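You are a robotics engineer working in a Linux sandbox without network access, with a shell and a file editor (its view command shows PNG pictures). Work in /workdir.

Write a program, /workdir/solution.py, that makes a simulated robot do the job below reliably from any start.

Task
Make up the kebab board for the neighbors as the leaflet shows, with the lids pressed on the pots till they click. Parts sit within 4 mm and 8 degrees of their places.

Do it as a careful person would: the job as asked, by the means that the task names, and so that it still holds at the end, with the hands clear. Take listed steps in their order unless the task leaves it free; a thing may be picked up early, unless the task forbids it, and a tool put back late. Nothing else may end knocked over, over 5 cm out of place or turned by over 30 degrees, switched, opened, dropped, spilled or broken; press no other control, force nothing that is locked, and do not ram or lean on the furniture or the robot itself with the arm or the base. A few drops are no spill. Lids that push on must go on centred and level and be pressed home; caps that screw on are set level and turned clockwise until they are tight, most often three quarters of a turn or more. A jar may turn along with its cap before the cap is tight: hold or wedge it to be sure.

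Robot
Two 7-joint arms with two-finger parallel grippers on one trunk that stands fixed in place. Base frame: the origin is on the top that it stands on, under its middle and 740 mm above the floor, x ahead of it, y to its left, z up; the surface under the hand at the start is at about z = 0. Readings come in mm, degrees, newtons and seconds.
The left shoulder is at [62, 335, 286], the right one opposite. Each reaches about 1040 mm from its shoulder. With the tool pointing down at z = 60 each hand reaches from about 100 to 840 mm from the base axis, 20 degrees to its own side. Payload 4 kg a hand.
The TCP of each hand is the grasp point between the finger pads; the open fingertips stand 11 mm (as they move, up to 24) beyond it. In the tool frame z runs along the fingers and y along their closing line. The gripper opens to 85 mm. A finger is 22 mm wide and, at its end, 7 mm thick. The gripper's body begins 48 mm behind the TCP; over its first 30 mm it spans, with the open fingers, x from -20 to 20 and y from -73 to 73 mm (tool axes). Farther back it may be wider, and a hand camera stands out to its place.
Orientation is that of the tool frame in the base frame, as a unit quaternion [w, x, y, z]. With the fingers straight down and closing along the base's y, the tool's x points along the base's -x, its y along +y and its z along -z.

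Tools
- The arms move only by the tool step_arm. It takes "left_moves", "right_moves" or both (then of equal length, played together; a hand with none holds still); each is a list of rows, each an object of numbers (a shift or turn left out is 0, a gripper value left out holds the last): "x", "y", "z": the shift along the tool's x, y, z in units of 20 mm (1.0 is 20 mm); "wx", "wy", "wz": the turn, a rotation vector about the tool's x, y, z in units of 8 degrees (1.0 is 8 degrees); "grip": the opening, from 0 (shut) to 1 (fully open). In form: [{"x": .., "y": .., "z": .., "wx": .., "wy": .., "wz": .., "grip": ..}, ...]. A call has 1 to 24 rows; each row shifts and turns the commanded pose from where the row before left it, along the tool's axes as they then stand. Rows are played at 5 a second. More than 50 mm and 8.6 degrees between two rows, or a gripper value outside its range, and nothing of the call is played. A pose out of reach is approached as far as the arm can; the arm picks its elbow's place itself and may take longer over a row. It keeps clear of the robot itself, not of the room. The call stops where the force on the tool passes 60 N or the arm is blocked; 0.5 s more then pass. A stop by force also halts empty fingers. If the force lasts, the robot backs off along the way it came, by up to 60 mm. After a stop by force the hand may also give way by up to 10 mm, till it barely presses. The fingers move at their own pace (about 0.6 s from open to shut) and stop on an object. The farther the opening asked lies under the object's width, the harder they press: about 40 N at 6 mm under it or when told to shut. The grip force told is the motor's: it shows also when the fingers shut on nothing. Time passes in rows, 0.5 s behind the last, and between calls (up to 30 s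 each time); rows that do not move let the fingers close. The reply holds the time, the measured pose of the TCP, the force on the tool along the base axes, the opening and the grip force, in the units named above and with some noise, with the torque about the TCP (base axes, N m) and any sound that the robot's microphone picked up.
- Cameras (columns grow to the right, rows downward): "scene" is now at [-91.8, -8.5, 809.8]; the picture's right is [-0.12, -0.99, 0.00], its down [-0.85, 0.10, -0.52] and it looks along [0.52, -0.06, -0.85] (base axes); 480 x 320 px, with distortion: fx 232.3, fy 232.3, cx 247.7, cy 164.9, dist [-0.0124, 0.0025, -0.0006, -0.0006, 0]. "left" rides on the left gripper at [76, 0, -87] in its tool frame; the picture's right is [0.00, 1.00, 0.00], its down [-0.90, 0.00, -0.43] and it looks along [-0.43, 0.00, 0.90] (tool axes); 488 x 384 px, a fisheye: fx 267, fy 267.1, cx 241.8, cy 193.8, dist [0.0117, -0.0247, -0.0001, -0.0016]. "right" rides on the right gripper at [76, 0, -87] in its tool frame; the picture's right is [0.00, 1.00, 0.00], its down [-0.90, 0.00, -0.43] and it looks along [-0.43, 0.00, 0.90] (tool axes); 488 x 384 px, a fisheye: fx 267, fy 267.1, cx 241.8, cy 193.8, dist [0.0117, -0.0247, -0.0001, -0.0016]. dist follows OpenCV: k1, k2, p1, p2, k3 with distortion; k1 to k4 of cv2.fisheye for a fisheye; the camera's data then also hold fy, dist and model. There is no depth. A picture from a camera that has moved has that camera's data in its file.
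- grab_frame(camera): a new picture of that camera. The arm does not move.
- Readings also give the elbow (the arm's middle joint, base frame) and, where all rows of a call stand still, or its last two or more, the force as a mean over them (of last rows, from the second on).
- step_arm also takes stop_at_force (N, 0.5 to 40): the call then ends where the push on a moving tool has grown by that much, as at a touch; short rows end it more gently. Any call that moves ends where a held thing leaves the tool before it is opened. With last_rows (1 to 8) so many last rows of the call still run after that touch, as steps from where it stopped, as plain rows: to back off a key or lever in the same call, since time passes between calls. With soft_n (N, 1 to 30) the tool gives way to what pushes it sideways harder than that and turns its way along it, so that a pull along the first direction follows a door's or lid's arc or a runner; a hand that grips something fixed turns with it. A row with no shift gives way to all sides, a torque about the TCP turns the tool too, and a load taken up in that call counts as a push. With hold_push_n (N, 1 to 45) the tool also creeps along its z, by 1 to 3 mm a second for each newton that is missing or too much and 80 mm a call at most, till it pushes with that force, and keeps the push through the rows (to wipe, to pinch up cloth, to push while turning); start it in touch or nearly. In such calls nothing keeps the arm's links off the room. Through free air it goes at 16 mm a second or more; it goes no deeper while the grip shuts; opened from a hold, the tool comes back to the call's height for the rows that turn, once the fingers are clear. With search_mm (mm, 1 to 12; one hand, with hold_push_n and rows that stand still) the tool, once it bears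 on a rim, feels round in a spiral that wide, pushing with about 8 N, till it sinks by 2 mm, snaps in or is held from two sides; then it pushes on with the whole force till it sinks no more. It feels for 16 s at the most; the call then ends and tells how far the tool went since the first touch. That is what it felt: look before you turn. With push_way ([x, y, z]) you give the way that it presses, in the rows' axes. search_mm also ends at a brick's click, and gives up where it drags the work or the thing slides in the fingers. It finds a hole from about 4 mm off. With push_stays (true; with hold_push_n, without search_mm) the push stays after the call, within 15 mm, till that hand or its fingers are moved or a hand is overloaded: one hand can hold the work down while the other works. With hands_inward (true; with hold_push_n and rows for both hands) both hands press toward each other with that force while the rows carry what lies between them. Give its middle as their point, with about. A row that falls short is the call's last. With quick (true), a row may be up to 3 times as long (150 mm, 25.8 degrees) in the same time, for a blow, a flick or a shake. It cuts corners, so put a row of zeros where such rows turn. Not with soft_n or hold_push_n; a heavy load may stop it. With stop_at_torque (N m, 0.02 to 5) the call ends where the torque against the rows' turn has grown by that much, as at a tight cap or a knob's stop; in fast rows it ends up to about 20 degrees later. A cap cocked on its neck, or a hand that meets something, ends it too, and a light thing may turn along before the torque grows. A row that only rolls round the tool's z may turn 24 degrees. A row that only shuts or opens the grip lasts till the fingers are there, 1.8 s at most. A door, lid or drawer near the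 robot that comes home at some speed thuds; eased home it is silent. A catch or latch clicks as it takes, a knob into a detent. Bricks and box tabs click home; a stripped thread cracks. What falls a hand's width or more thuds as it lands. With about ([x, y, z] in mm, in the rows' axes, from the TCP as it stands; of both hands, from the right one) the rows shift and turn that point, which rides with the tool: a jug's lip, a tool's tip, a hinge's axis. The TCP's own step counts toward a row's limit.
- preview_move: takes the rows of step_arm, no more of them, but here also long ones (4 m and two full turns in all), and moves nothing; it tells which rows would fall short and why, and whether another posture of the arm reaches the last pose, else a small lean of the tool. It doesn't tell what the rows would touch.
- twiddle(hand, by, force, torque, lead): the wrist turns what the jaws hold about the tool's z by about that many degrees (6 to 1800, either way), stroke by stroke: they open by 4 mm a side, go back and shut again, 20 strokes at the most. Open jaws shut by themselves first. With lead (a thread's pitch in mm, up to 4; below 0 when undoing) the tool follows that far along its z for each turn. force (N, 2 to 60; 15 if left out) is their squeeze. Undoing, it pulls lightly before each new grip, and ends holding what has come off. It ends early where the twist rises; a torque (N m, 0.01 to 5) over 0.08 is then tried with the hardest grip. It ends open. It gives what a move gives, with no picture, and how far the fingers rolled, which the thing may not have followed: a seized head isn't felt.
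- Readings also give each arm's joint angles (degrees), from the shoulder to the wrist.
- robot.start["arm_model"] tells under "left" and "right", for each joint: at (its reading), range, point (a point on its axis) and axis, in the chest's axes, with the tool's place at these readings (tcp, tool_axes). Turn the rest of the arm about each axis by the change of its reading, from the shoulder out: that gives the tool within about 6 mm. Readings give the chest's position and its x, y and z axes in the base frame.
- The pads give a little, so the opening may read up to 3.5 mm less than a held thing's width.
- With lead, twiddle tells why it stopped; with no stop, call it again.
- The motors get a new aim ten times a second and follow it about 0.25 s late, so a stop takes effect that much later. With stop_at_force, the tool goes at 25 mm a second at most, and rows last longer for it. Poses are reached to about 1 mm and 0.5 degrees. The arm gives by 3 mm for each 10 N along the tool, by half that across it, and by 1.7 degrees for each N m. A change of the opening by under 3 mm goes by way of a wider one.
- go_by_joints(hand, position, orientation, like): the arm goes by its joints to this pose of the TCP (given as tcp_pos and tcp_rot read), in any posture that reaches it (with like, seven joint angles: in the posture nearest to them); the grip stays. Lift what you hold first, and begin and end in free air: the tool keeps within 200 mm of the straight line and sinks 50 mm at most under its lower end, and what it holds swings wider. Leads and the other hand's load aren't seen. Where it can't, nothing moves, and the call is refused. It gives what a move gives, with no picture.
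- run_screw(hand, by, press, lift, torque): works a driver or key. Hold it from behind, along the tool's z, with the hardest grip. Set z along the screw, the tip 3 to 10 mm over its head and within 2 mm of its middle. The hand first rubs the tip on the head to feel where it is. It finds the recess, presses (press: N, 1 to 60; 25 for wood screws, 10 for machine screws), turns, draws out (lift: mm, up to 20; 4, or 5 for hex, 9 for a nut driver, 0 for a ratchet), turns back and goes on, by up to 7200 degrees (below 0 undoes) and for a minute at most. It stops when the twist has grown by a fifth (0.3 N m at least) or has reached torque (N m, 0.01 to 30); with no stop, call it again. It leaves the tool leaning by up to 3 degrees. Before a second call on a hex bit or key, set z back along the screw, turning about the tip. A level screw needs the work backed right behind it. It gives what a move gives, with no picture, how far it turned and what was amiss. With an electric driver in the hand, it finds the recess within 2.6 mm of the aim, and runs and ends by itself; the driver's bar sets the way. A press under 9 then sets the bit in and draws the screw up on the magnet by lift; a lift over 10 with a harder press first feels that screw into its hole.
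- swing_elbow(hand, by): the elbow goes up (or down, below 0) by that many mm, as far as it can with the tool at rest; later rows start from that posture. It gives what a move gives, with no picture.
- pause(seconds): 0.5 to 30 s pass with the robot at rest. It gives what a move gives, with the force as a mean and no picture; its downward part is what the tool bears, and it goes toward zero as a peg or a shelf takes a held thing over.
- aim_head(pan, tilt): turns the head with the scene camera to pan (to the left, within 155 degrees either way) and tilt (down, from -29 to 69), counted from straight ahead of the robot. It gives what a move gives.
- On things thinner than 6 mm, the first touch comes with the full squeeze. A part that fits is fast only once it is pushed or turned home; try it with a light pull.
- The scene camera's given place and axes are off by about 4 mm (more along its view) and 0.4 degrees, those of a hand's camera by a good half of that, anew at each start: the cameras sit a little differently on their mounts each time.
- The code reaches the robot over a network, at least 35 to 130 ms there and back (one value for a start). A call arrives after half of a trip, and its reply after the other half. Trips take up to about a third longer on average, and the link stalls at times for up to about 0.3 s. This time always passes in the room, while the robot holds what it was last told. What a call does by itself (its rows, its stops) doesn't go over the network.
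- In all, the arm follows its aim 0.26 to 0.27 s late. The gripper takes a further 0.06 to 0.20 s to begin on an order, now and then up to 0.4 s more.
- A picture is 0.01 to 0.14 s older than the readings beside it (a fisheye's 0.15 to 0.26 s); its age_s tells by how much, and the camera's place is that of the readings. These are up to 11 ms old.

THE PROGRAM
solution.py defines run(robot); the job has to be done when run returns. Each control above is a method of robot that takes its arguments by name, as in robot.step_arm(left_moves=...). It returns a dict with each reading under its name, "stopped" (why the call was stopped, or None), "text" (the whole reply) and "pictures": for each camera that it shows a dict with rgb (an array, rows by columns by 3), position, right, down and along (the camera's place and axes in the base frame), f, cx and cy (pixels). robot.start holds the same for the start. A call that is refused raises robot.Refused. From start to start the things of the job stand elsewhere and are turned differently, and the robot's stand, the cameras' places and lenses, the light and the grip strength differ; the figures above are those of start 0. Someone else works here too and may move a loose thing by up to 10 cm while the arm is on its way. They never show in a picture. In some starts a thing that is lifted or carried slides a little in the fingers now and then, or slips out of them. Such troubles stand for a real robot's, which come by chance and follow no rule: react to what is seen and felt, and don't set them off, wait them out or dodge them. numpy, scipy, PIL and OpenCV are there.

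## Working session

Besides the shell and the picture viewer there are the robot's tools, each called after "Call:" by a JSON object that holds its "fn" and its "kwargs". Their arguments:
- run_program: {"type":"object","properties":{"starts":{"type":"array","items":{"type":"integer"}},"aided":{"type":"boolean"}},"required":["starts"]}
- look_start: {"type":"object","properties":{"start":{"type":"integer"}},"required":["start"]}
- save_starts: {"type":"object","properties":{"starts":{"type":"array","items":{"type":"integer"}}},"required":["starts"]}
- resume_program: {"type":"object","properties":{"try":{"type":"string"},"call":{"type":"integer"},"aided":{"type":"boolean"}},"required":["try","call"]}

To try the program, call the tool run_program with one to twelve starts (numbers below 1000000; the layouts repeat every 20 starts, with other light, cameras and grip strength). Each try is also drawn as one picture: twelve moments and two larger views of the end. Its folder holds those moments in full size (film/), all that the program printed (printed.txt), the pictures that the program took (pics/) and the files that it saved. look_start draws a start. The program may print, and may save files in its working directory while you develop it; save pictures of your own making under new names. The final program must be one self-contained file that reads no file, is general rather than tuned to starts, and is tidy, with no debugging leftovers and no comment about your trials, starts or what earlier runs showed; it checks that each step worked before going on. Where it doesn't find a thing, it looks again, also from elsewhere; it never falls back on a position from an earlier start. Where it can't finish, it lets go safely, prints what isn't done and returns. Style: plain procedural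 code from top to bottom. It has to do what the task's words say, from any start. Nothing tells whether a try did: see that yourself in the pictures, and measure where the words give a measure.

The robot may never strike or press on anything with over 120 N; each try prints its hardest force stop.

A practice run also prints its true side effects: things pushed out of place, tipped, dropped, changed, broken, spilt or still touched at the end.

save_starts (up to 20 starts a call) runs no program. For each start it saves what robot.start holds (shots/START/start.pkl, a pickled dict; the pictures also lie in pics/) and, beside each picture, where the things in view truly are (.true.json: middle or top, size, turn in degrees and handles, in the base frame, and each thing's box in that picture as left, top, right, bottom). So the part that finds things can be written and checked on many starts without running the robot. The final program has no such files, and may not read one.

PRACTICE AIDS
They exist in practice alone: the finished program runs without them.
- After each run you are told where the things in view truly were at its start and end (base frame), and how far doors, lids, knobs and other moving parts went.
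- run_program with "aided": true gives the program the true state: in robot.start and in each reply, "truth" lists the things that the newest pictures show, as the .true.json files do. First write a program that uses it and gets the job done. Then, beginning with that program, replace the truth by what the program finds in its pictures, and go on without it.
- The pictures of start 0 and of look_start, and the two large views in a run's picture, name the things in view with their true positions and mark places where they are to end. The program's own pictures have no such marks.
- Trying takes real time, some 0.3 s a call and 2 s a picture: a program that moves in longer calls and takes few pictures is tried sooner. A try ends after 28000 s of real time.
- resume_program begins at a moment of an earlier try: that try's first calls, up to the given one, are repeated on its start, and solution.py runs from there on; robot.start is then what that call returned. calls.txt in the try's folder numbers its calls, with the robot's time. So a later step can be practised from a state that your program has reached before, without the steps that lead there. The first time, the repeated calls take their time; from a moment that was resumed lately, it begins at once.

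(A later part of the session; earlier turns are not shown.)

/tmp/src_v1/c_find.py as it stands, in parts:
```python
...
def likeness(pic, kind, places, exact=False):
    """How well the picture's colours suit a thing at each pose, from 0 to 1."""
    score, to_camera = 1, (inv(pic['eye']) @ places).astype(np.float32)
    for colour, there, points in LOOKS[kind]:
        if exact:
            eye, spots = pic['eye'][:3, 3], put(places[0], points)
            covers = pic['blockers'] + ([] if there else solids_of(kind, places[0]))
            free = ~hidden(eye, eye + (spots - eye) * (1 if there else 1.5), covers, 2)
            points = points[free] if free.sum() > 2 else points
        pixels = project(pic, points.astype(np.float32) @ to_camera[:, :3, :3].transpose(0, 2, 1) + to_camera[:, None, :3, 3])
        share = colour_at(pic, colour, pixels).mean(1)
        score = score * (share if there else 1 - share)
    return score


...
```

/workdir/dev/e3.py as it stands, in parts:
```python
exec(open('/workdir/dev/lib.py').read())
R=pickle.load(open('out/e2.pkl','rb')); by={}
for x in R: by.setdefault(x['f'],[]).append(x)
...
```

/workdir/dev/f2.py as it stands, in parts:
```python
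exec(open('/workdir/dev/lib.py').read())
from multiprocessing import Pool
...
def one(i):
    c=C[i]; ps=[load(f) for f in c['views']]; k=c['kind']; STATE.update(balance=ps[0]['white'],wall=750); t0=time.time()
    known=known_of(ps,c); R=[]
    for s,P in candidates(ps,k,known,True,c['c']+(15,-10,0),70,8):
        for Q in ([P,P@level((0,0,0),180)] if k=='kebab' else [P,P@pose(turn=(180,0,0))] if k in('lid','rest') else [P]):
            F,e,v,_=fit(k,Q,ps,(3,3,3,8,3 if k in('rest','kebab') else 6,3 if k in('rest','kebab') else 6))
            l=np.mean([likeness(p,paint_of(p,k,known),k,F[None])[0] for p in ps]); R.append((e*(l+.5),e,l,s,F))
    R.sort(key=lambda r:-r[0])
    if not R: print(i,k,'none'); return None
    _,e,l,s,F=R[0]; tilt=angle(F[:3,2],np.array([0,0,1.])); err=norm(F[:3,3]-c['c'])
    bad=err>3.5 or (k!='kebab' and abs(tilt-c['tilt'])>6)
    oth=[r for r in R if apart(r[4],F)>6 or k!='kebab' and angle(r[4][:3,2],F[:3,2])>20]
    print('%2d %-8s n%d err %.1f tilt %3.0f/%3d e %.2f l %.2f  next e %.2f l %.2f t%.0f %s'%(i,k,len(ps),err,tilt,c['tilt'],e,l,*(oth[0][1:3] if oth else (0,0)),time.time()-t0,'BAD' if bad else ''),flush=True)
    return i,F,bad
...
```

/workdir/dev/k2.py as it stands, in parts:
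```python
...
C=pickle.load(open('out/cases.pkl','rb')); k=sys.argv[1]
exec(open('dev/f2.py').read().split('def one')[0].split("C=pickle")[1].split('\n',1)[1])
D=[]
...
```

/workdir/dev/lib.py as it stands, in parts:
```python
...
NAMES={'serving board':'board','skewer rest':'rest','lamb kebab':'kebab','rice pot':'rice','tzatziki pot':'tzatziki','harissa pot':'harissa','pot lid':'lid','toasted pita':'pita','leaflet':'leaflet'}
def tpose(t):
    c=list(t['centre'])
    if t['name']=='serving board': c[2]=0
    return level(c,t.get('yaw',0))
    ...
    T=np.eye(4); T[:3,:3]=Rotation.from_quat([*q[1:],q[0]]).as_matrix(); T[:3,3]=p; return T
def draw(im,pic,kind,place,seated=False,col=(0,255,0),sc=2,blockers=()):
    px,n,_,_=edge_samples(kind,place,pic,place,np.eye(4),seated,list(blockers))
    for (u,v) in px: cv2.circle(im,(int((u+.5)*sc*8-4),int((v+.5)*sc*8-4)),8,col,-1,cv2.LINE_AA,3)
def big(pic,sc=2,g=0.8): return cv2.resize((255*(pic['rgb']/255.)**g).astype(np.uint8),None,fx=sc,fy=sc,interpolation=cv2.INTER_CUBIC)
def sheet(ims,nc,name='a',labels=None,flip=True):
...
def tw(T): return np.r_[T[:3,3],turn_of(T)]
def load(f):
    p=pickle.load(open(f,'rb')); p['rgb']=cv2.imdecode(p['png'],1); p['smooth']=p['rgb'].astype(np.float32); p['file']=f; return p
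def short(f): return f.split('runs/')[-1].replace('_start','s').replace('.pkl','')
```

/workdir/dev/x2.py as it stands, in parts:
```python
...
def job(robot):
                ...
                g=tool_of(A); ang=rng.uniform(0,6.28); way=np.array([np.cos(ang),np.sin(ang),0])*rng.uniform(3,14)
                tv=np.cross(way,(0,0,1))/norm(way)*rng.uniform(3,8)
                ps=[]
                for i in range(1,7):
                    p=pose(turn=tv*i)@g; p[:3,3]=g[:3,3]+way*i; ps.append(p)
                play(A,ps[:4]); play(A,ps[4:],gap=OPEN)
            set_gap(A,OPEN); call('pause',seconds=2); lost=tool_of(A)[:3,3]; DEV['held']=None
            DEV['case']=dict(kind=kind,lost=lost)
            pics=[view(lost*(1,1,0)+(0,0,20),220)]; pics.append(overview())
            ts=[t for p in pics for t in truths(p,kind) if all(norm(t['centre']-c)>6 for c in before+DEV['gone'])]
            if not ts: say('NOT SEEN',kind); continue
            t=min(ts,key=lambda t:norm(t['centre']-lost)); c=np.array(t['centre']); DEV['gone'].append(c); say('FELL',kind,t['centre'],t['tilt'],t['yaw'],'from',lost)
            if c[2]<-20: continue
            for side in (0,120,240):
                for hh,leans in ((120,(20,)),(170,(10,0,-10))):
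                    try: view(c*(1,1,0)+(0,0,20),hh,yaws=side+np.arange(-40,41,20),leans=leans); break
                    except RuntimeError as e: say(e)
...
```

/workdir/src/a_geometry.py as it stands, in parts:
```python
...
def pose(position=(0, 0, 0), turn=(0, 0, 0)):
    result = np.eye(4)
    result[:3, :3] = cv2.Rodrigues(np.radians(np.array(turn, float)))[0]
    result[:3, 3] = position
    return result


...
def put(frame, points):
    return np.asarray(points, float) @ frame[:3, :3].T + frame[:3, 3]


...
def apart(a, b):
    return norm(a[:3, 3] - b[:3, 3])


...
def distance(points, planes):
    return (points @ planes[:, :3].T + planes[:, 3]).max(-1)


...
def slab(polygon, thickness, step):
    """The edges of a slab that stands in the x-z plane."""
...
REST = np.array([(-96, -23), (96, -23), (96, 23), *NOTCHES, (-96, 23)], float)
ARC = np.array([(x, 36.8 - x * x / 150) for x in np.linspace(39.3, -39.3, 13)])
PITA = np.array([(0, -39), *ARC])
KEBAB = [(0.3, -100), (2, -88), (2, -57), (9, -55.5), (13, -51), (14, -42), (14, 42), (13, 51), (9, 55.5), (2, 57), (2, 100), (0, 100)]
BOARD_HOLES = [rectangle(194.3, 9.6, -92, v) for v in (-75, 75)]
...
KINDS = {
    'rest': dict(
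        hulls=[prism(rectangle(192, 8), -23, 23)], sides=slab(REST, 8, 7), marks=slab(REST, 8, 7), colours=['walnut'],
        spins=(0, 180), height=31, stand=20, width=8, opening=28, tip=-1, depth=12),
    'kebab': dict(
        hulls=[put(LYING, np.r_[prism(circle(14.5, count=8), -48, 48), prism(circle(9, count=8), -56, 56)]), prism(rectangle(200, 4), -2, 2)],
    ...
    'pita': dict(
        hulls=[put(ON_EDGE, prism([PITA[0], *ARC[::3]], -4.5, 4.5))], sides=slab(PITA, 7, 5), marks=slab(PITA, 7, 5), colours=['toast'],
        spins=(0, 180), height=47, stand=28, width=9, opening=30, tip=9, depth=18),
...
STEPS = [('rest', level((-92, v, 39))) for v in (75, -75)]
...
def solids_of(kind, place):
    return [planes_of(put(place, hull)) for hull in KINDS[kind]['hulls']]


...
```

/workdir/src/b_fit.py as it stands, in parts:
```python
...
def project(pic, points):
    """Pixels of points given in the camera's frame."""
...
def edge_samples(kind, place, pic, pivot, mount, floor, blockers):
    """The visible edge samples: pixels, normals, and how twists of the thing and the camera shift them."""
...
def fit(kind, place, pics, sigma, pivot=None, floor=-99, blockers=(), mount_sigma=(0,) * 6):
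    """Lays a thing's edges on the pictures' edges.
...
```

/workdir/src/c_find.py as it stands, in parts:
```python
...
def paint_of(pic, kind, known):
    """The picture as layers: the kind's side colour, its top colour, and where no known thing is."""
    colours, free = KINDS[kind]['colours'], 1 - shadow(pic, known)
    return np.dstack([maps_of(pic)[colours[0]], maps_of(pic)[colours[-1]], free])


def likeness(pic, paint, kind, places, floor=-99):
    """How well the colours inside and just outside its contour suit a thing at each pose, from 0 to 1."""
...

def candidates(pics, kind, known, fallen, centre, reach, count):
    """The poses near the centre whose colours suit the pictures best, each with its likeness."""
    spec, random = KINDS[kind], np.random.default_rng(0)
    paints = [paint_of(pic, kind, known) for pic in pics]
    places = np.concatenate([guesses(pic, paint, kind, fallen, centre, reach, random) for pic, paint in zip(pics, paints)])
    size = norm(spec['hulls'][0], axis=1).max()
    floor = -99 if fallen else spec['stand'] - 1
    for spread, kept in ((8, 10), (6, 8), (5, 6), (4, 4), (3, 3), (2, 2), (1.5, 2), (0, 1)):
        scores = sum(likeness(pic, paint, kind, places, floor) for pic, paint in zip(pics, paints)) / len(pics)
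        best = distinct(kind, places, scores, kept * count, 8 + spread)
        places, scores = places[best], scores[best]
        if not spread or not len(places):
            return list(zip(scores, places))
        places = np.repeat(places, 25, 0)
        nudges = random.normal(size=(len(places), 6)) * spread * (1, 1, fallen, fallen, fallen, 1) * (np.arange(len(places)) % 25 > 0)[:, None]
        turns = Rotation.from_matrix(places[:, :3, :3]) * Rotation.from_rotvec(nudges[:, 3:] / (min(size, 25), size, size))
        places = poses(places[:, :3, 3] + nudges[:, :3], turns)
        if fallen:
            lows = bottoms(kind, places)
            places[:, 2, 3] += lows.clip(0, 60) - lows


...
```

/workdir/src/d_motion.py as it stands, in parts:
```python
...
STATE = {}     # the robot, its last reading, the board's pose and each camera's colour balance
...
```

```bash
cd /workdir && python3 - <<'EOF'
s=open('src/a_geometry.py').read()
s=s.replace('''ARC = np.array([(x, 36.8 - x * x / 150) for x in np.linspace(39.3, -39.3, 13)])
PITA = np.array([(0, -39), *ARC])
KEBAB = [(0.3, -100), (2, -88), (2, -57), (9, -55.5), (13, -51), (14, -42), (14, 42), (13, 51), (9, 55.5), (2, 57), (2, 100), (0, 100)]''',
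'''ARC = np.array([(x, 37.8 - x * x / 140) for x in np.linspace(40.7, -40.7, 13)])
PITA = np.array([(0, -38.5), (40.2, 23), *ARC, (-40.2, 23)])
KEBAB = [(0.3, -100), (1.9, -87.5), (1.9, -56), (7, -55), (14, -49), (15, -42),
         (15, 42), (14, 49), (7, 55), (1.9, 56), (1.9, 100), (0, 100)]''')
s=s.replace("slab(PITA, 7, 5)","slab(PITA, 8, 5)")
open('src/a_geometry.py','w').write(s)
s=open('src/c_find.py').read()
s+='''

def look_alikes(kind, place, fallen):
    """The pose and those that a thing's colours can hardly tell from it."""
    turns = {'kebab': [(0, 0, 180)], 'board': [(0, 0, 180)]}.get(kind, [])
    if fallen:
        turns += {'rest': [(180, 0, 0)], 'lid': [(180, 0, 0)], 'pita': [(0, 120, 0), (0, -120, 0)]}.get(kind, [])
    middle = pose((0, 0, 9 * (kind == 'pita')))
    return [place] + [place @ middle @ pose(turn=turn) @ inv(middle) for turn in turns]


def detect(pics, kind, known, centre, reach, count, fallen=False):
    """The things of a kind that the pictures show besides the known ones, the surest first."""
    spec, found = KINDS[kind], []
    paints = [paint_of(pic, kind, known) for pic in pics]
    swing = 230 / norm(spec['hulls'][0], axis=1).max()
    spin = swing * (len(spec['spins']) < 3)
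    sigma = (3, 3, 3, 8, min(swing, 6), min(swing, 6)) if fallen else (3, 3, 1.5 * (kind == 'kebab'), 0, 0, spin)
    if pics[0]['camera'] == 'scene':
        sigma = 1.7 * np.array(sigma)
    floor = -99 if fallen else spec['stand'] - 1
    for colours, start in candidates(pics, paints, kind, fallen, centre, reach, count):
        if colours < 0.3:
            continue
        for start in look_alikes(kind, start, fallen):
            place, edges, seen, _ = fit(kind, start, pics, sigma, floor=floor)
            colours = np.mean([likeness(pic, paint, kind, place[None], floor)[0] for pic, paint in zip(pics, paints)])
            found.append(dict(kind=kind, pose=place, step=None, fallen=fallen, edges=edges, colours=colours, seen=seen,
                              score=edges * (colours + 0.5) / 1.5 * min(1, 0.6 + 0.6 * seen)))
    return sorted(found, key=lambda thing: -thing['score'])
'''
s=s.replace("def candidates(pics, kind, known, fallen,","def candidates(pics, paints, kind, fallen,").replace("    paints = [paint_of(pic, kind, known) for pic in pics]\n    places = np.concatenate","    places = np.concatenate")
open('src/c_find.py','w').write(s)
s=open('dev/f2.py').read()
a=s.index("    for s,P in candidates"); b=s.index("    if not R:")
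s=s[:a]+"    R=[(t['score'],t['edges'],t['colours'],0,t['pose']) for t in detect(ps,k,known,c['c']+(15,-10,0),70,8,True)]\n"+s[b:]
open('dev/f2.py','w').write(s)
EOF
cat > dev/e2.py <<'EOF'
exec(open('/workdir/dev/lib.py').read())
from multiprocessing import Pool
cv2.setNumThreads(1)
CNT=dict(rest=2,kebab=4,rice=1,tzatziki=1,harissa=1,lid=3,pita=3)
kinds=sys.argv[2].split(',') if len(sys.argv)>2 else list(CNT)
def one(d):
    fs=sorted(glob.glob(d+'/p*.pkl')); out=[]; ps=[]
    for f in fs:
        p=pickle.load(open(f,'rb'))
        if sys.argv[1]=='s' and p['stack'][-2:]==['survey','overview']: ps.append(load(f))
        if sys.argv[1]=='h' and p['stack'][-1]=='pick' and p['gap']>80 and p['step'] in (0,1,2,4,6,7,8,9,11,12,14): ps.append(load(f))
    if not ps: return []
    p9=load(fs[9]); STATE.clear(); STATE.update(balance=p9['white'],wall=-p9['room'][-2][0,3]*-1)
    for p in ps:
        p['blockers']=p['blockers']+p9['blockers']; known=[t for t in p['things'] if t['step'] is not None]
        scene=p['camera']=='scene'
        for k in kinds:
            if not scene and STEPS[p['step']][0]!=k: continue
            t0=time.time(); F=detect([p],k,known,np.array([300,0,0]) if scene else p['eye'][:3,3],900 if scene else p['eye'][2,3],CNT[k]+4); dt=time.time()-t0
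            tr=[tpose(t) for t in p['truth'] if NAMES.get(t['name'])==k and t['tilt']<8 and abs(t['centre'][2]-KINDS[k]['height'])<5]; used=set(); acc=[]
            for t in F:
                P=t['pose']
                if any(distance(P[:3,3],solids_of(k,Q)[0])<5 for Q in acc): continue
                acc.append(P)
                j=int(np.argmin([apart(P,T) for T in tr])) if tr else -1; ok=j>=0 and apart(P,tr[j])<(25 if scene else 12) and j not in used
                if ok: used.add(j)
                out.append(dict(f=p['file'],kind=k,ok=ok,c=t['colours'],e=t['edges'],v=t['seen'],s=t['score'],P=P,err=tw(inv(tr[j])@P) if tr else None,d=apart(P,tr[j]) if tr else 0,scene=scene,dt=dt,eye=p['eye'],near=scene or norm((P-p['tool'])[:2,3])<70))
            for j,T in enumerate(tr):
                V=np.concatenate([put(T,h) for h in KINDS[k]['hulls']])
                if j not in used and (scene or norm((T-p['tool'])[:2,3])<70): out.append(dict(f=p['file'],kind=k,ok=None,P=T,scene=scene,c=likeness(p,paint_of(p,k,known),k,T[None],KINDS[k]['stand']-1)[0],eye=p['eye']))
    return out
with Pool(2) as P: R=sum(P.map(one,sorted(glob.glob('runs/013*')+(glob.glob('runs/015*') if sys.argv[1]=='s' else [])),1),[])
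pickle.dump(R,open('out/e2.pkl','wb'))
pc=lambda a,q:np.percentile(a,q) if len(a) else ''
for k in kinds:
    r=[x for x in R if x['kind']==k]; tp=[x for x in r if x['ok'] and x['near']]; fp=[x for x in r if x['ok'] is not None and not x['ok']]
    print(k,'TP',len(tp),'c',pc([x['c'] for x in tp],[0,10,50]),'e',pc([x['e'] for x in tp],[0,10,50]),'s',pc([x['s'] for x in tp],[0,10,50]),'d',pc([x['d'] for x in tp],[50,100]),'| FP',len(fp),'s',pc([x['s'] for x in fp],[50,90,100]),'miss',sum(x['ok'] is None for x in r),'dt %.1f'%np.mean([x['dt'] for x in tp]), 'flips %d'%sum(abs(x['err'][5])>90 for x in tp) if k=='kebab' else '')
EOF
sed -i "s/def draw(im,pic,kind,place,seated=False/def draw(im,pic,kind,place,seated=-99/" dev/lib.py
python3 dev/e2.py h; python3 dev/e2.py s
```

```text
rest TP 27 c [0.56 0.67 0.79] e [0.64 0.67 0.72] s [0.52 0.56 0.62] d [0.61 1.27] | FP 7 s [0.32 0.4  0.48] miss 3 dt 1.6 
kebab TP 28 c [0.82 0.87 0.91] e [0.7  0.72 0.73] s [0.63 0.67 0.69] d [1.15 2.3 ] | FP 4 s [0.32 0.36 0.36] miss 0 dt 2.3 flips 0
rice TP 11 c [0.74 0.77 0.79] e [0.7  0.73 0.78] s [0.6  0.63 0.66] d [0.44 0.74] | FP 1 s [0.23 0.23 0.23] miss 0 dt 1.4 
tzatziki TP 13 c [0.68 0.79 0.82] e [0.57 0.63 0.68] s [0.49 0.51 0.61] d [0.68 1.14] | FP 11 s [0.37 0.47 0.47] miss 0 dt 1.7 
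harissa TP 10 c [0.72 0.72 0.82] e [0.72 0.77 0.79] s [0.64 0.64 0.68] d [0.47 0.91] | FP 0 s  miss 0 dt 1.4 
lid TP 19 c [0.49 0.89 1.  ] e [0.71 0.8  0.84] s [0.47 0.78 0.84] d [0.5  0.91] | FP 40 s [0.16 0.23 0.28] miss 0 dt 1.3 
pita TP 20 c [0.69 0.75 0.82] e [0.7  0.73 0.84] s [0.6  0.64 0.73] d [0.82 1.51] | FP 16 s [0.48 0.63 0.71] miss 0 dt 1.3 
rest TP 18 c [0.83 0.84 0.88] e [0.65 0.67 0.7 ] s [0.59 0.6  0.64] d [ 6.72 20.1 ] | FP 2 s [0.32 0.34 0.35] miss 18 dt 1.5 
kebab TP 1 c [0.94 0.94 0.94] e [0.74 0.74 0.74] s [0.71 0.71 0.71] d [9.73 9.73] | FP 52 s [0.58 0.67 0.7 ] miss 69 dt 2.2 flips 0
rice TP 12 c [0.41 0.52 0.63] e [0.51 0.61 0.67] s [0.39 0.42 0.48] d [ 5.57 15.94] | FP 7 s [0.4  0.43 0.45] miss 3 dt 1.4 
tzatziki TP 13 c [0.81 0.89 0.92] e [0.67 0.75 0.78] s [0.63 0.69 0.72] d [ 5.79 17.03] | FP 27 s [0.44 0.63 0.66] miss 3 dt 1.6 
harissa TP 16 c [0.32 0.39 0.63] e [0.57 0.67 0.77] s [0.31 0.43 0.55] d [ 6.49 17.87] | FP 8 s [0.26 0.29 0.3 ] miss 1 dt 1.6 
lid TP 31 c [0.38 0.64 0.88] e [0.75 0.81 0.85] s [0.48 0.62 0.77] d [ 7.82 16.92] | FP 64 s [0.33 0.4  0.48] miss 21 dt 1.0 
pita TP 54 c [0.78 0.86 0.93] e [0.79 0.82 0.85] s [0.7  0.75 0.81] d [ 7.31 15.83] | FP 0 s  miss 0 dt 1.4 
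```

```bash
cd /workdir && python3 - <<'EOF'
s=open('dev/e2.py').read()
s=s.replace("STATE.update(balance=p9['white'],wall=-p9['room'][-2][0,3]*-1)","STATE.update(balance=p9['white'],wall=p9['room'][-2][0,3])")
s=s.replace("        scene=p['camera']=='scene'\n","        scene=p['camera']=='scene'\n        if scene: p['eye']=p['eye']@fit('board',p['board'],[p],(0,)*6,mount_sigma=(4,4,6,.5,.5,.4))[3]\n")
s=s.replace("p['blockers']=p['blockers']+p9['blockers'];","p['blockers']=p['blockers']+p9['room'][8:-2];")
open('dev/e2.py','w').write(s)
EOF
cat > dev/e3.py <<'EOF'
exec(open('/workdir/dev/lib.py').read())
R=pickle.load(open('out/e2.pkl','rb')); th=float(sys.argv[1])
sel=[('FP' if x['ok'] is not None else 'MISS',x) for x in R if (x['ok'] is None or not x['ok'] and x['s']>th) and (len(sys.argv)<3 or x['kind'] in sys.argv[2].split(','))]
rng=np.random.default_rng(0); sel=sorted([sel[i] for i in rng.permutation(len(sel))[:32]],key=lambda x:(x[1]['kind'],x[0]))
ims=[];lab=[]
for t,x in sel:
    p=load(x['f']); p['eye']=x['eye']; sc=3 if x['scene'] else 1.0; im=big(p,sc); 
    px=edge_samples(x['kind'],x['P'],p,x['P'],np.eye(4),KINDS[x['kind']]['stand'],[])[0]
    for u,v in px[::2]: im[int((v+.5)*sc),int((u+.5)*sc)]=(0,255,0)
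    u,v=project(p,put(inv(p['eye']),x['P'][:3,3]))*sc
    ims.append(cv2.getRectSubPix(im,(210,200),(u,v))); lab.append(f"{t} {x['kind'][:3]} {short(x['f'])[3:]} c{x['c']:.2f} e{x.get('e',0):.2f}".replace('0.','.').replace('/p0','/'))
sheet(ims,8,labels=lab)
EOF
python3 dev/e2.py s; python3 dev/e3.py 0.45
```

```text
rest TP 18 c [0.82 0.82 0.88] e [0.65 0.67 0.7 ] s [0.59 0.61 0.64] d [ 3.69 10.05] | FP 1 s [0.38 0.38 0.38] miss 18 dt 1.5 
kebab TP 2 c [0.84 0.85 0.89] e [0.58 0.6  0.66] s [0.52 0.54 0.61] d [11.16 21.14] | FP 55 s [0.58 0.67 0.69] miss 68 dt 2.1 flips 1
rice TP 12 c [0.42 0.53 0.63] e [0.52 0.61 0.67] s [0.39 0.42 0.48] d [2.88 6.77] | FP 9 s [0.39 0.43 0.43] miss 3 dt 1.4 
tzatziki TP 15 c [0.62 0.84 0.93] e [0.68 0.75 0.78] s [0.57 0.67 0.73] d [1.81 3.57] | FP 24 s [0.45 0.64 0.66] miss 1 dt 1.6 
harissa TP 16 c [0.34 0.39 0.62] e [0.55 0.66 0.77] s [0.31 0.42 0.57] d [1.55 3.32] | FP 8 s [0.27 0.29 0.31] miss 1 dt 1.6 
lid TP 32 c [0.52 0.65 0.91] e [0.75 0.81 0.86] s [0.54 0.66 0.79] d [3.31 5.9 ] | FP 61 s [0.22 0.38 0.45] miss 20 dt 1.1 
pita TP 53 c [0.76 0.88 0.93] e [0.79 0.83 0.85] s [0.7  0.76 0.81] d [1.43 5.96] | FP 0 s  miss 1 dt 1.4 
```

View /workdir/out/a.png

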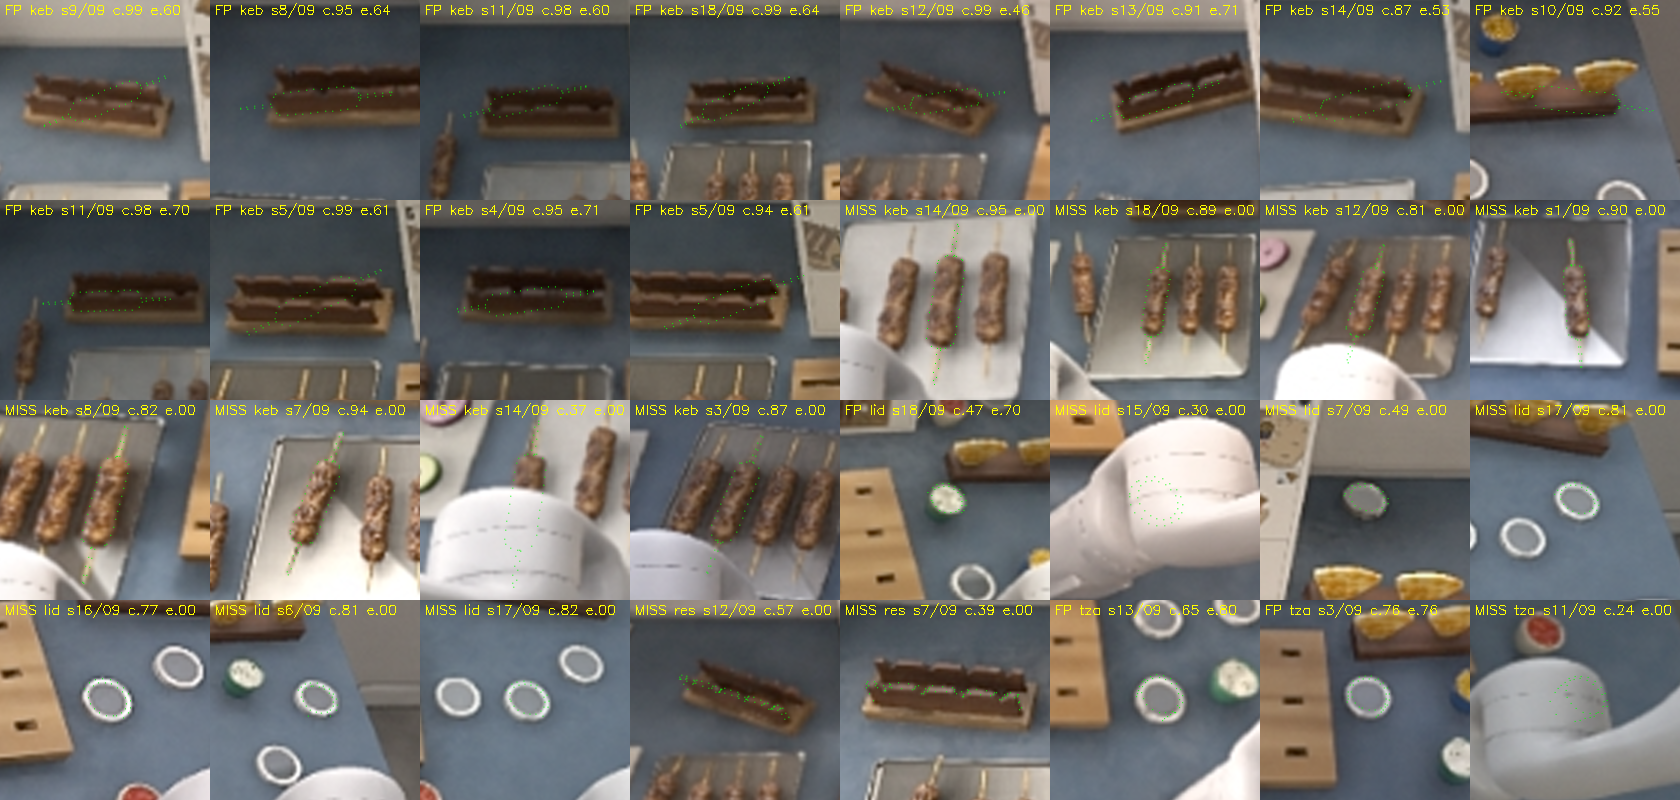

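```bash
cd /workdir && ls && wc -l src/*.py && cat src/a_geometry.py
```

```text
__pycache__
dev
out
pics
runs
shots
solution.py
src
start0
  303 src/a_geometry.py
  117 src/b_fit.py
  186 src/c_find.py
  244 src/d_motion.py
  319 src/e_job.py
 1169 total
"""Makes up the kebab board: rests, kebabs, pots, lids and pitas, in the leaflet's order.

Lengths are in mm and angles in degrees. A pose is a 4 x 4 matrix in the base frame.
"""
import cv2
import numpy as np
from numpy.linalg import inv, norm
from scipy import ndimage
from scipy.spatial import ConvexHull
from scipy.spatial.transform import Rotation


# ---------------------------------------------------------------- geometry

def pose(position=(0, 0, 0), turn=(0, 0, 0)):
    result = np.eye(4)
    result[:3, :3] = cv2.Rodrigues(np.radians(np.array(turn, float)))[0]
    result[:3, 3] = position
    return result


def level(position, yaw=0):
    return pose(position, (0, 0, yaw))


def put(frame, points):
    return np.asarray(points, float) @ frame[:3, :3].T + frame[:3, 3]


def raised(frame, height):
    return pose((0, 0, height)) @ frame


def turn_of(frame):
    return Rotation.from_matrix(frame[..., :3, :3]).as_rotvec(degrees=True)


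def apart(a, b):
    return norm(a[:3, 3] - b[:3, 3])


def angle(a, b):
    return np.degrees(np.arccos(np.clip(a @ b, -1, 1)))


def unit(vectors):
    return vectors / (norm(vectors, axis=-1, keepdims=True) + 1e-9)


def rectangle(length, width, x=0, y=0):
    return np.array([(-1, -1), (1, -1), (1, 1), (-1, 1)]) * (length / 2, width / 2) + (x, y)


def circle(radius, x=0, y=0, count=36):
    around = np.arange(count) * 2 * np.pi / count
    return radius * np.c_[np.cos(around), np.sin(around)] + (x, y)


def prism(polygon, low, high):
    return np.array([(x, y, z) for z in (low, high) for x, y in polygon])


def ring(radius, z, count=16):
    return prism(circle(radius, count=count), z, z)[:count]


def grid(xs, ys, zs):
    return np.array([(x, y, z) for x in xs for y in ys for z in zs], float)


def planes_of(corners):
    """The faces of the corners' convex hull, as rows of outward normal and offset."""
    return np.unique(ConvexHull(corners).equations.round(5), axis=0)


def distance(points, planes):
    return (points @ planes[:, :3].T + planes[:, 3]).max(-1)


def hidden(eye, points, solids, margin=1.5):
    """Tells which points lie behind one of the solids as seen from the eye."""
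    result = np.zeros(points.shape[:-1], bool)
    for planes in solids:
        rate = (points - eye) @ planes[:, :3].T + 1e-9
        cross = (margin - planes[:, 3] - planes[:, :3] @ eye) / rate
        enter = np.where(rate < 0, cross, 0).max(-1)
        result |= enter < np.where(rate > 0, cross, 1).min(-1)
    return result


# ---------------------------------------------------------------- edges

# An edge sample is a point, a tangent and two normals. It shows to an eye that both normals face.

def stations(polyline, step):
    """Evenly spread points of a plane polyline, each with its tangent and its normal to the right."""
    for a, b in zip(polyline, polyline[1:]):
        count, (x, y) = max(1, round(norm(b - a) / step)), unit(b - a)
        for share in (np.arange(count) + 0.5) / count:
            yield a + share * (b - a), (x, y), (y, -x)


def border(polygon, z, face, step):
    """Samples of a flat face's edge, with the normals of the side and of the face."""
    return np.array([[(*point, z), (*tangent, 0), (*side, 0), (0, 0, face)]
                     for point, tangent, side in stations([*polygon, polygon[0]], step)])


def contour(samples):
    """The samples of an edge between two faces, to show where only one of the faces is seen."""
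    return np.r_[samples, samples[:, (0, 1, 3, 2)]] * np.array((1, 1, 1, -1))[:, None]


def crease(samples):
    """The samples of an edge between two faces, to show where either face is seen."""
    return np.r_[contour(samples), samples]


def lathe(profile, step):
    """The edges of a round thing whose radius and height follow the profile."""
    profile, rows = np.array(profile, float), []
    for (r, z), (dr, dz), (out, up) in stations(profile, step):
        rows += [put(level((0, 0, 0), yaw), [(r, 0, z), (dr, 0, dz), (out, -out / 11.4, up), (out, out / 11.4, up)])
                 for yaw in range(0, 360, 10) if out]
    sides = unit(np.diff(profile, axis=0)) @ [(0, -1), (1, 0)]
    for (r, z), (out_a, up_a), (out_b, up_b) in zip(profile[1:], sides, sides[1:]):
        rows += [put(level((0, 0, 0), yaw), [(r, 0, z), (0, 1, 0), (out_a, 0, up_a), (out_b, 0, up_b)])
                 for yaw in np.arange(0, 360, 360 / np.ceil(2 * np.pi * r / step))]
    return np.array(rows)


def slab(polygon, thickness, step):
    """The edges of a slab that stands in the x-z plane."""
    rows = [*border(polygon, thickness / 2, 1, step), *border(polygon, -thickness / 2, -1, step)]
    sides = unit(np.roll(polygon, -1, 0) - polygon) @ [(0, -1), (1, 0)]
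    for corner, before, after in zip(polygon, np.roll(sides, 1, 0), sides):
        if angle(before, after) > 25:
            for z in np.linspace(-0.3, 0.3, 4) * thickness:
                rows.append([(*corner, z), (0, 0, 1), (*before, 0), (*after, 0)])
    return put(ON_EDGE, rows)


def skin(corners, count=200):
    """Points spread over the corners' convex hull, each with its normal."""
    hull, random = ConvexHull(corners), np.random.default_rng(0)
    faces = corners[hull.simplices]
    areas = np.cumsum(norm(np.cross(faces[:, 1] - faces[:, 0], faces[:, 2] - faces[:, 0]), axis=1))
    chosen = np.searchsorted(areas, (np.arange(count) + 0.5) / count * areas[-1])
    return np.stack([(random.dirichlet((1, 1, 1), count)[..., None] * faces[chosen]).sum(1), hull.equations[chosen, :3]], 1)


# ---------------------------------------------------------------- the kit

ON_EDGE = pose(turn=(90, 0, 0))
LYING = pose(turn=(0, 90, 0))
NOTCHES = [(x + side * 8.7, 23 if side else 14) for x in (75, 25, -25, -75) for side in (1, 0, -1)]
REST = np.array([(-96, -23), (96, -23), (96, 23), *NOTCHES, (-96, 23)], float)
ARC = np.array([(x, 37.8 - x * x / 140) for x in np.linspace(40.7, -40.7, 13)])
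PITA = np.array([(0, -38.5), (40.2, 23), *ARC, (-40.2, 23)])
KEBAB = [(0.3, -100), (1.9, -87.5), (1.9, -56), (7, -55), (14, -49), (15, -42),
         (15, 42), (14, 49), (7, 55), (1.9, 56), (1.9, 100), (0, 100)]
BOARD_HOLES = [rectangle(194.3, 9.6, -92, v) for v in (-75, 75)]
BOARD_HOLES += [circle(24.7, 60, v, 24) for v in (-72, 0, 72)]
BOARD_HOLES += [rectangle(26.7, 11.9, 152.2, v) for v in (-72, 0, 72)]
LEAFLET_SLOPE = pose(turn=(0, -60, 0))

POT_HULL = np.r_[ring(26.5, 21, 12), ring(21.5, -21, 12)]
POT_SIDES = lathe([(0, -21), (21.2, -21), (26.5, 20.8), (0, 20.8)], 4.5)
LID_SIDES = lathe([(0, -5), (29.5, -5), (29.5, 5), (0, 5)], 5)
BOARD_SIDES = np.r_[border(rectangle(400, 220), 28, 1, 12), border(rectangle(400, 220), 0, -1, 12)]

# For each kind: convex hulls, the edges of its sides, further edges, its colours, the turns about its upright in which
# it looks the same, its height when it waits, and how high a stand then hides it.
POT = dict(
    hulls=[POT_HULL], sides=POT_SIDES,
    marks=np.r_[border(circle(21.2), -21, -1, 5), border(circle(23.8), 21, 1, 5), border(circle(23.3)[::-1], 19, 1, 5)],
    spins=range(0, 360, 15), height=21, stand=0, width=52.2, opening=70, tip=0.5, depth=9)
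KINDS = {
    'rest': dict(
        hulls=[prism(rectangle(192, 8), -23, 23)], sides=slab(REST, 8, 7), marks=slab(REST, 8, 7), colours=['walnut'],
        spins=(0, 180), height=31, stand=20, width=8, opening=28, tip=-1, depth=12),
    'kebab': dict(
        hulls=[put(LYING, np.r_[prism(circle(14.5, count=8), -48, 48), prism(circle(9, count=8), -56, 56)]), prism(rectangle(200, 4), -2, 2)],
        sides=put(LYING, lathe(KEBAB, 5)), marks=np.zeros((0, 4, 3)), colours=['meat'],
        spins=(0,), height=16, stand=0, width=29, opening=42, tip=-10.5, depth=9),
    'rice': dict(POT, colours=['blue', 'yellow']),
    'tzatziki': dict(POT, colours=['green', 'white']),
    'harissa': dict(POT, colours=['pale', 'red']),
    'lid': dict(
        hulls=[prism(circle(29.4, count=12), -5, 5)], sides=LID_SIDES,
        marks=np.r_[border(circle(23.9), 5, 1, 5), border(circle(23.9)[::-1], 5, 1, 5),
                    border(circle(27)[::-1], 3, -1, 5), border(circle(27.5), -5, -1, 5)], colours=['pale', 'white'],
        spins=range(0, 360, 15), height=5, stand=0, width=58.7, opening=75, tip=-2.2, depth=7),
    'pita': dict(
        hulls=[put(ON_EDGE, prism([PITA[0], *ARC[::3]], -4.5, 4.5))], sides=slab(PITA, 8, 5), marks=slab(PITA, 8, 5), colours=['toast'],
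        spins=(0, 180), height=47, stand=28, width=9, opening=30, tip=9, depth=18),
    'board': dict(
        hulls=[prism(rectangle(400, 220), 0, 28)], sides=BOARD_SIDES,
        marks=np.concatenate([BOARD_SIDES] + [crease(border(hole[::-1], 28, 1, 9)) for hole in BOARD_HOLES]), colours=['warm'],
        spins=(0,), height=0, stand=0),
    'leaflet': dict(
        hulls=[np.array([(x, y, z) for y in (-210, 210) for x, z in ((0, 0), (153, 265), (240, 0))])],
        sides=put(LEAFLET_SLOPE, border(rectangle(306, 420, 153), 0, 1, 12)),
        marks=put(LEAFLET_SLOPE, border(rectangle(306, 420, 153), 0, 1, 12)), colours=['paper'],
        spins=(0,), height=0, stand=0),
}
for spec in KINDS.values():
    spec.update(contour=contour(spec['sides']), skin=skin(spec['hulls'][0]))
    spec['edges'] = np.r_[spec['contour'], spec['marks']]
KINDS['lid']['skin'] = np.array([(point, (0, 0, side)) for side, radius in ((1, 26.7), (-1, 28)) for point in ring(radius, 5 * side, 24)])

# The leaflet's steps, each with its place on the board. The skewers' points lie on the rice's side.
STEPS = [('rest', level((-92, v, 39))) for v in (75, -75)]
STEPS += [('kebab', level((u, 0, 56), 90)) for u in (-17, -67, -117, -167)]
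STEPS += [(kind, level((60, v, 40))) for kind, v in (('rice', -72), ('tzatziki', 0), ('harissa', 72))]
STEPS += [('lid', level((60, v, 59))) for v in (-72, 0, 72)]
STEPS += [('pita', level((152.2, v, 47))) for v in (72, 0, -72)]


def solids_of(kind, place):
    return [planes_of(put(place, hull)) for hull in KINDS[kind]['hulls']]


# ---------------------------------------------------------------- the robot's shape

HANDS = ('left', 'right')
SHOULDER = {'left': np.array([60, 330, 286.0]), 'right': np.array([60, -330, 286.0])}
UPPER_ARM, FOREARM, WRIST, OPEN = 421, 314, 310, 85
MIRROR = {'left': np.array([1, 1, 1]), 'right': np.array([1, -1, 1])}
SWIVELS = np.arange(-30, 76, 15)
# For each joint: its lowest angle, the range in which it is at ease, and its highest angle.
JOINT_RANGES = np.array([(-170, -120, 120, 170), (-5, 22, 90, 120), (-170, -120, 120, 170), (22, 45, 130, 143),
                         (-170, -120, 120, 170), (0, 28, 98, 114), (-168, -135, 135, 168)], float)
DOWN = pose(turn=(0, 180, 0))
CAMERA_MOUNT = pose((76, 0, -87), (0, -25.5, 0)) @ pose(turn=(0, 0, 90))


def tool_pose(position, yaw, lean=0):
    """A hand that points down and leans away from its camera's side; at yaw 0 that side faces the robot."""
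    return level(position, yaw) @ pose(turn=(0, -lean, 0)) @ DOWN


def euler(turns):
    """The z, y and z angles of rotation matrices."""
    return np.degrees(np.stack([np.arctan2(turns[..., 1, 2], turns[..., 0, 2]), np.arccos(np.clip(turns[..., 2, 2], -1, 1)),
                                np.arctan2(turns[..., 2, 1], -turns[..., 2, 0])], -1))


def joints_of(hand, tools, swivels):
    """The joint angles for tool poses, with the elbow swung outward from its highest place by the swivel."""
    turns = tools[..., :3, :3] * MIRROR[hand] * MIRROR[hand][:, None]
    arm = (tools[..., :3, 3] - SHOULDER[hand]) * MIRROR[hand] - WRIST * turns[..., 2]
    span = np.clip(norm(arm, axis=-1, keepdims=True), 120, UPPER_ARM + FOREARM - 0.1)
    along, side, swivels = unit(arm), unit(np.cross((0, 0, 1), arm)), np.radians(swivels)[..., None]
    outward = np.cross(along, side) * np.cos(swivels) + side * np.sin(swivels)
    reach = (span ** 2 + UPPER_ARM ** 2 - FOREARM ** 2) / (2 * span)
    elbow = along * reach + outward * np.sqrt(UPPER_ARM ** 2 - reach ** 2)
    hinge = np.cross(outward, along)
    upper, fore = (np.stack([np.cross(hinge, z), hinge, z], -1) for z in (unit(elbow), unit(along * span - elbow)))
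    return np.concatenate([euler(upper) * (-1, 1, 1), euler(upper.swapaxes(-1, -2) @ fore)[..., 1:2],
                           euler(fore.swapaxes(-1, -2) @ turns * (-1, -1, 1))], -1)


def tools_of(hand, joints):
    """The tool poses at these joint angles."""
    turns, spots = np.eye(3), 0
    angles = joints.reshape(-1, 7) * (-1, 1, 1, 1, 1, 1, 1)
    for axes, first, length in (('ZY', 0, UPPER_ARM), ('ZY', 2, FOREARM), ('ZYZ', 4, WRIST)):
        turns = turns @ Rotation.from_euler(axes, angles[:, first:first + len(axes)], degrees=True).as_matrix()
        spots = spots + length * turns[:, :, 2]
    tools = np.tile(np.eye(4), (len(angles), 1, 1))
    tools[:, :3, :3] = turns * (-1, -1, 1) * MIRROR[hand] * MIRROR[hand][:, None]
    tools[:, :3, 3] = spots * MIRROR[hand] + SHOULDER[hand]
    return tools.reshape(*joints.shape[:-1], 4, 4)


def fingertip(gap):
    return np.interp(gap, (0, 30, 45, 60, 72, 85), (23.9, 23.6, 21.9, 19, 15.6, 10.9))


def gripper_solids(tool, gap):
    tip, y = fingertip(gap), gap / 2
    finger = [(y, tip), (y + 7.5, tip), (y + 15, tip - 20), (y + 15, tip - 42), (y, tip - 42)]
    links = [(y + 1, tip - 41), (y + 13, tip - 40), (y + 30, tip - 47), (66, tip - 84), (66, -100), (7, -100), (7, -76)]
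    blocks = [[(a * half, b * y, z) for a in (-1, 1) for y, z in shape]
              for b in (-1, 1) for half, shape in ((11, finger), (19, links))]
    blocks.append(prism(rectangle(76, 60), -100, -68))
    return [planes_of(put(tool, block)) for block in blocks]


def hand_balls(gap):
    """The hand, its camera and the wrist as balls (x, y, z, radius) in the tool frame."""
    tip, y = fingertip(gap), gap / 2
    balls = []
    for side in (-1, 1):
        balls += [(x, side * (y + 4), tip - 4, 4) for x in (-7, 0, 7)]
        balls += [(x, side * (y + out), tip - back, out) for x in (-5, 5) for out, back in ((6, 13), (8, 24), (8, 36))]
        balls += [(x, side * out, tip - back, 14) for x in (-6, 6) for out, back in ((y + 14, 54), (y / 2 + 35, 72), (52, 94))]
        balls += [(80, side * out, -97, 23) for out in (10, 32)]
    balls += [(0, 0, z, 42) for z in (-108, -140)] + [(45, 0, -130, 25)]
    balls += [(0, 0, z, 48) for z in range(-170, -WRIST - 1, -35)]
    return np.array(balls, float)
```

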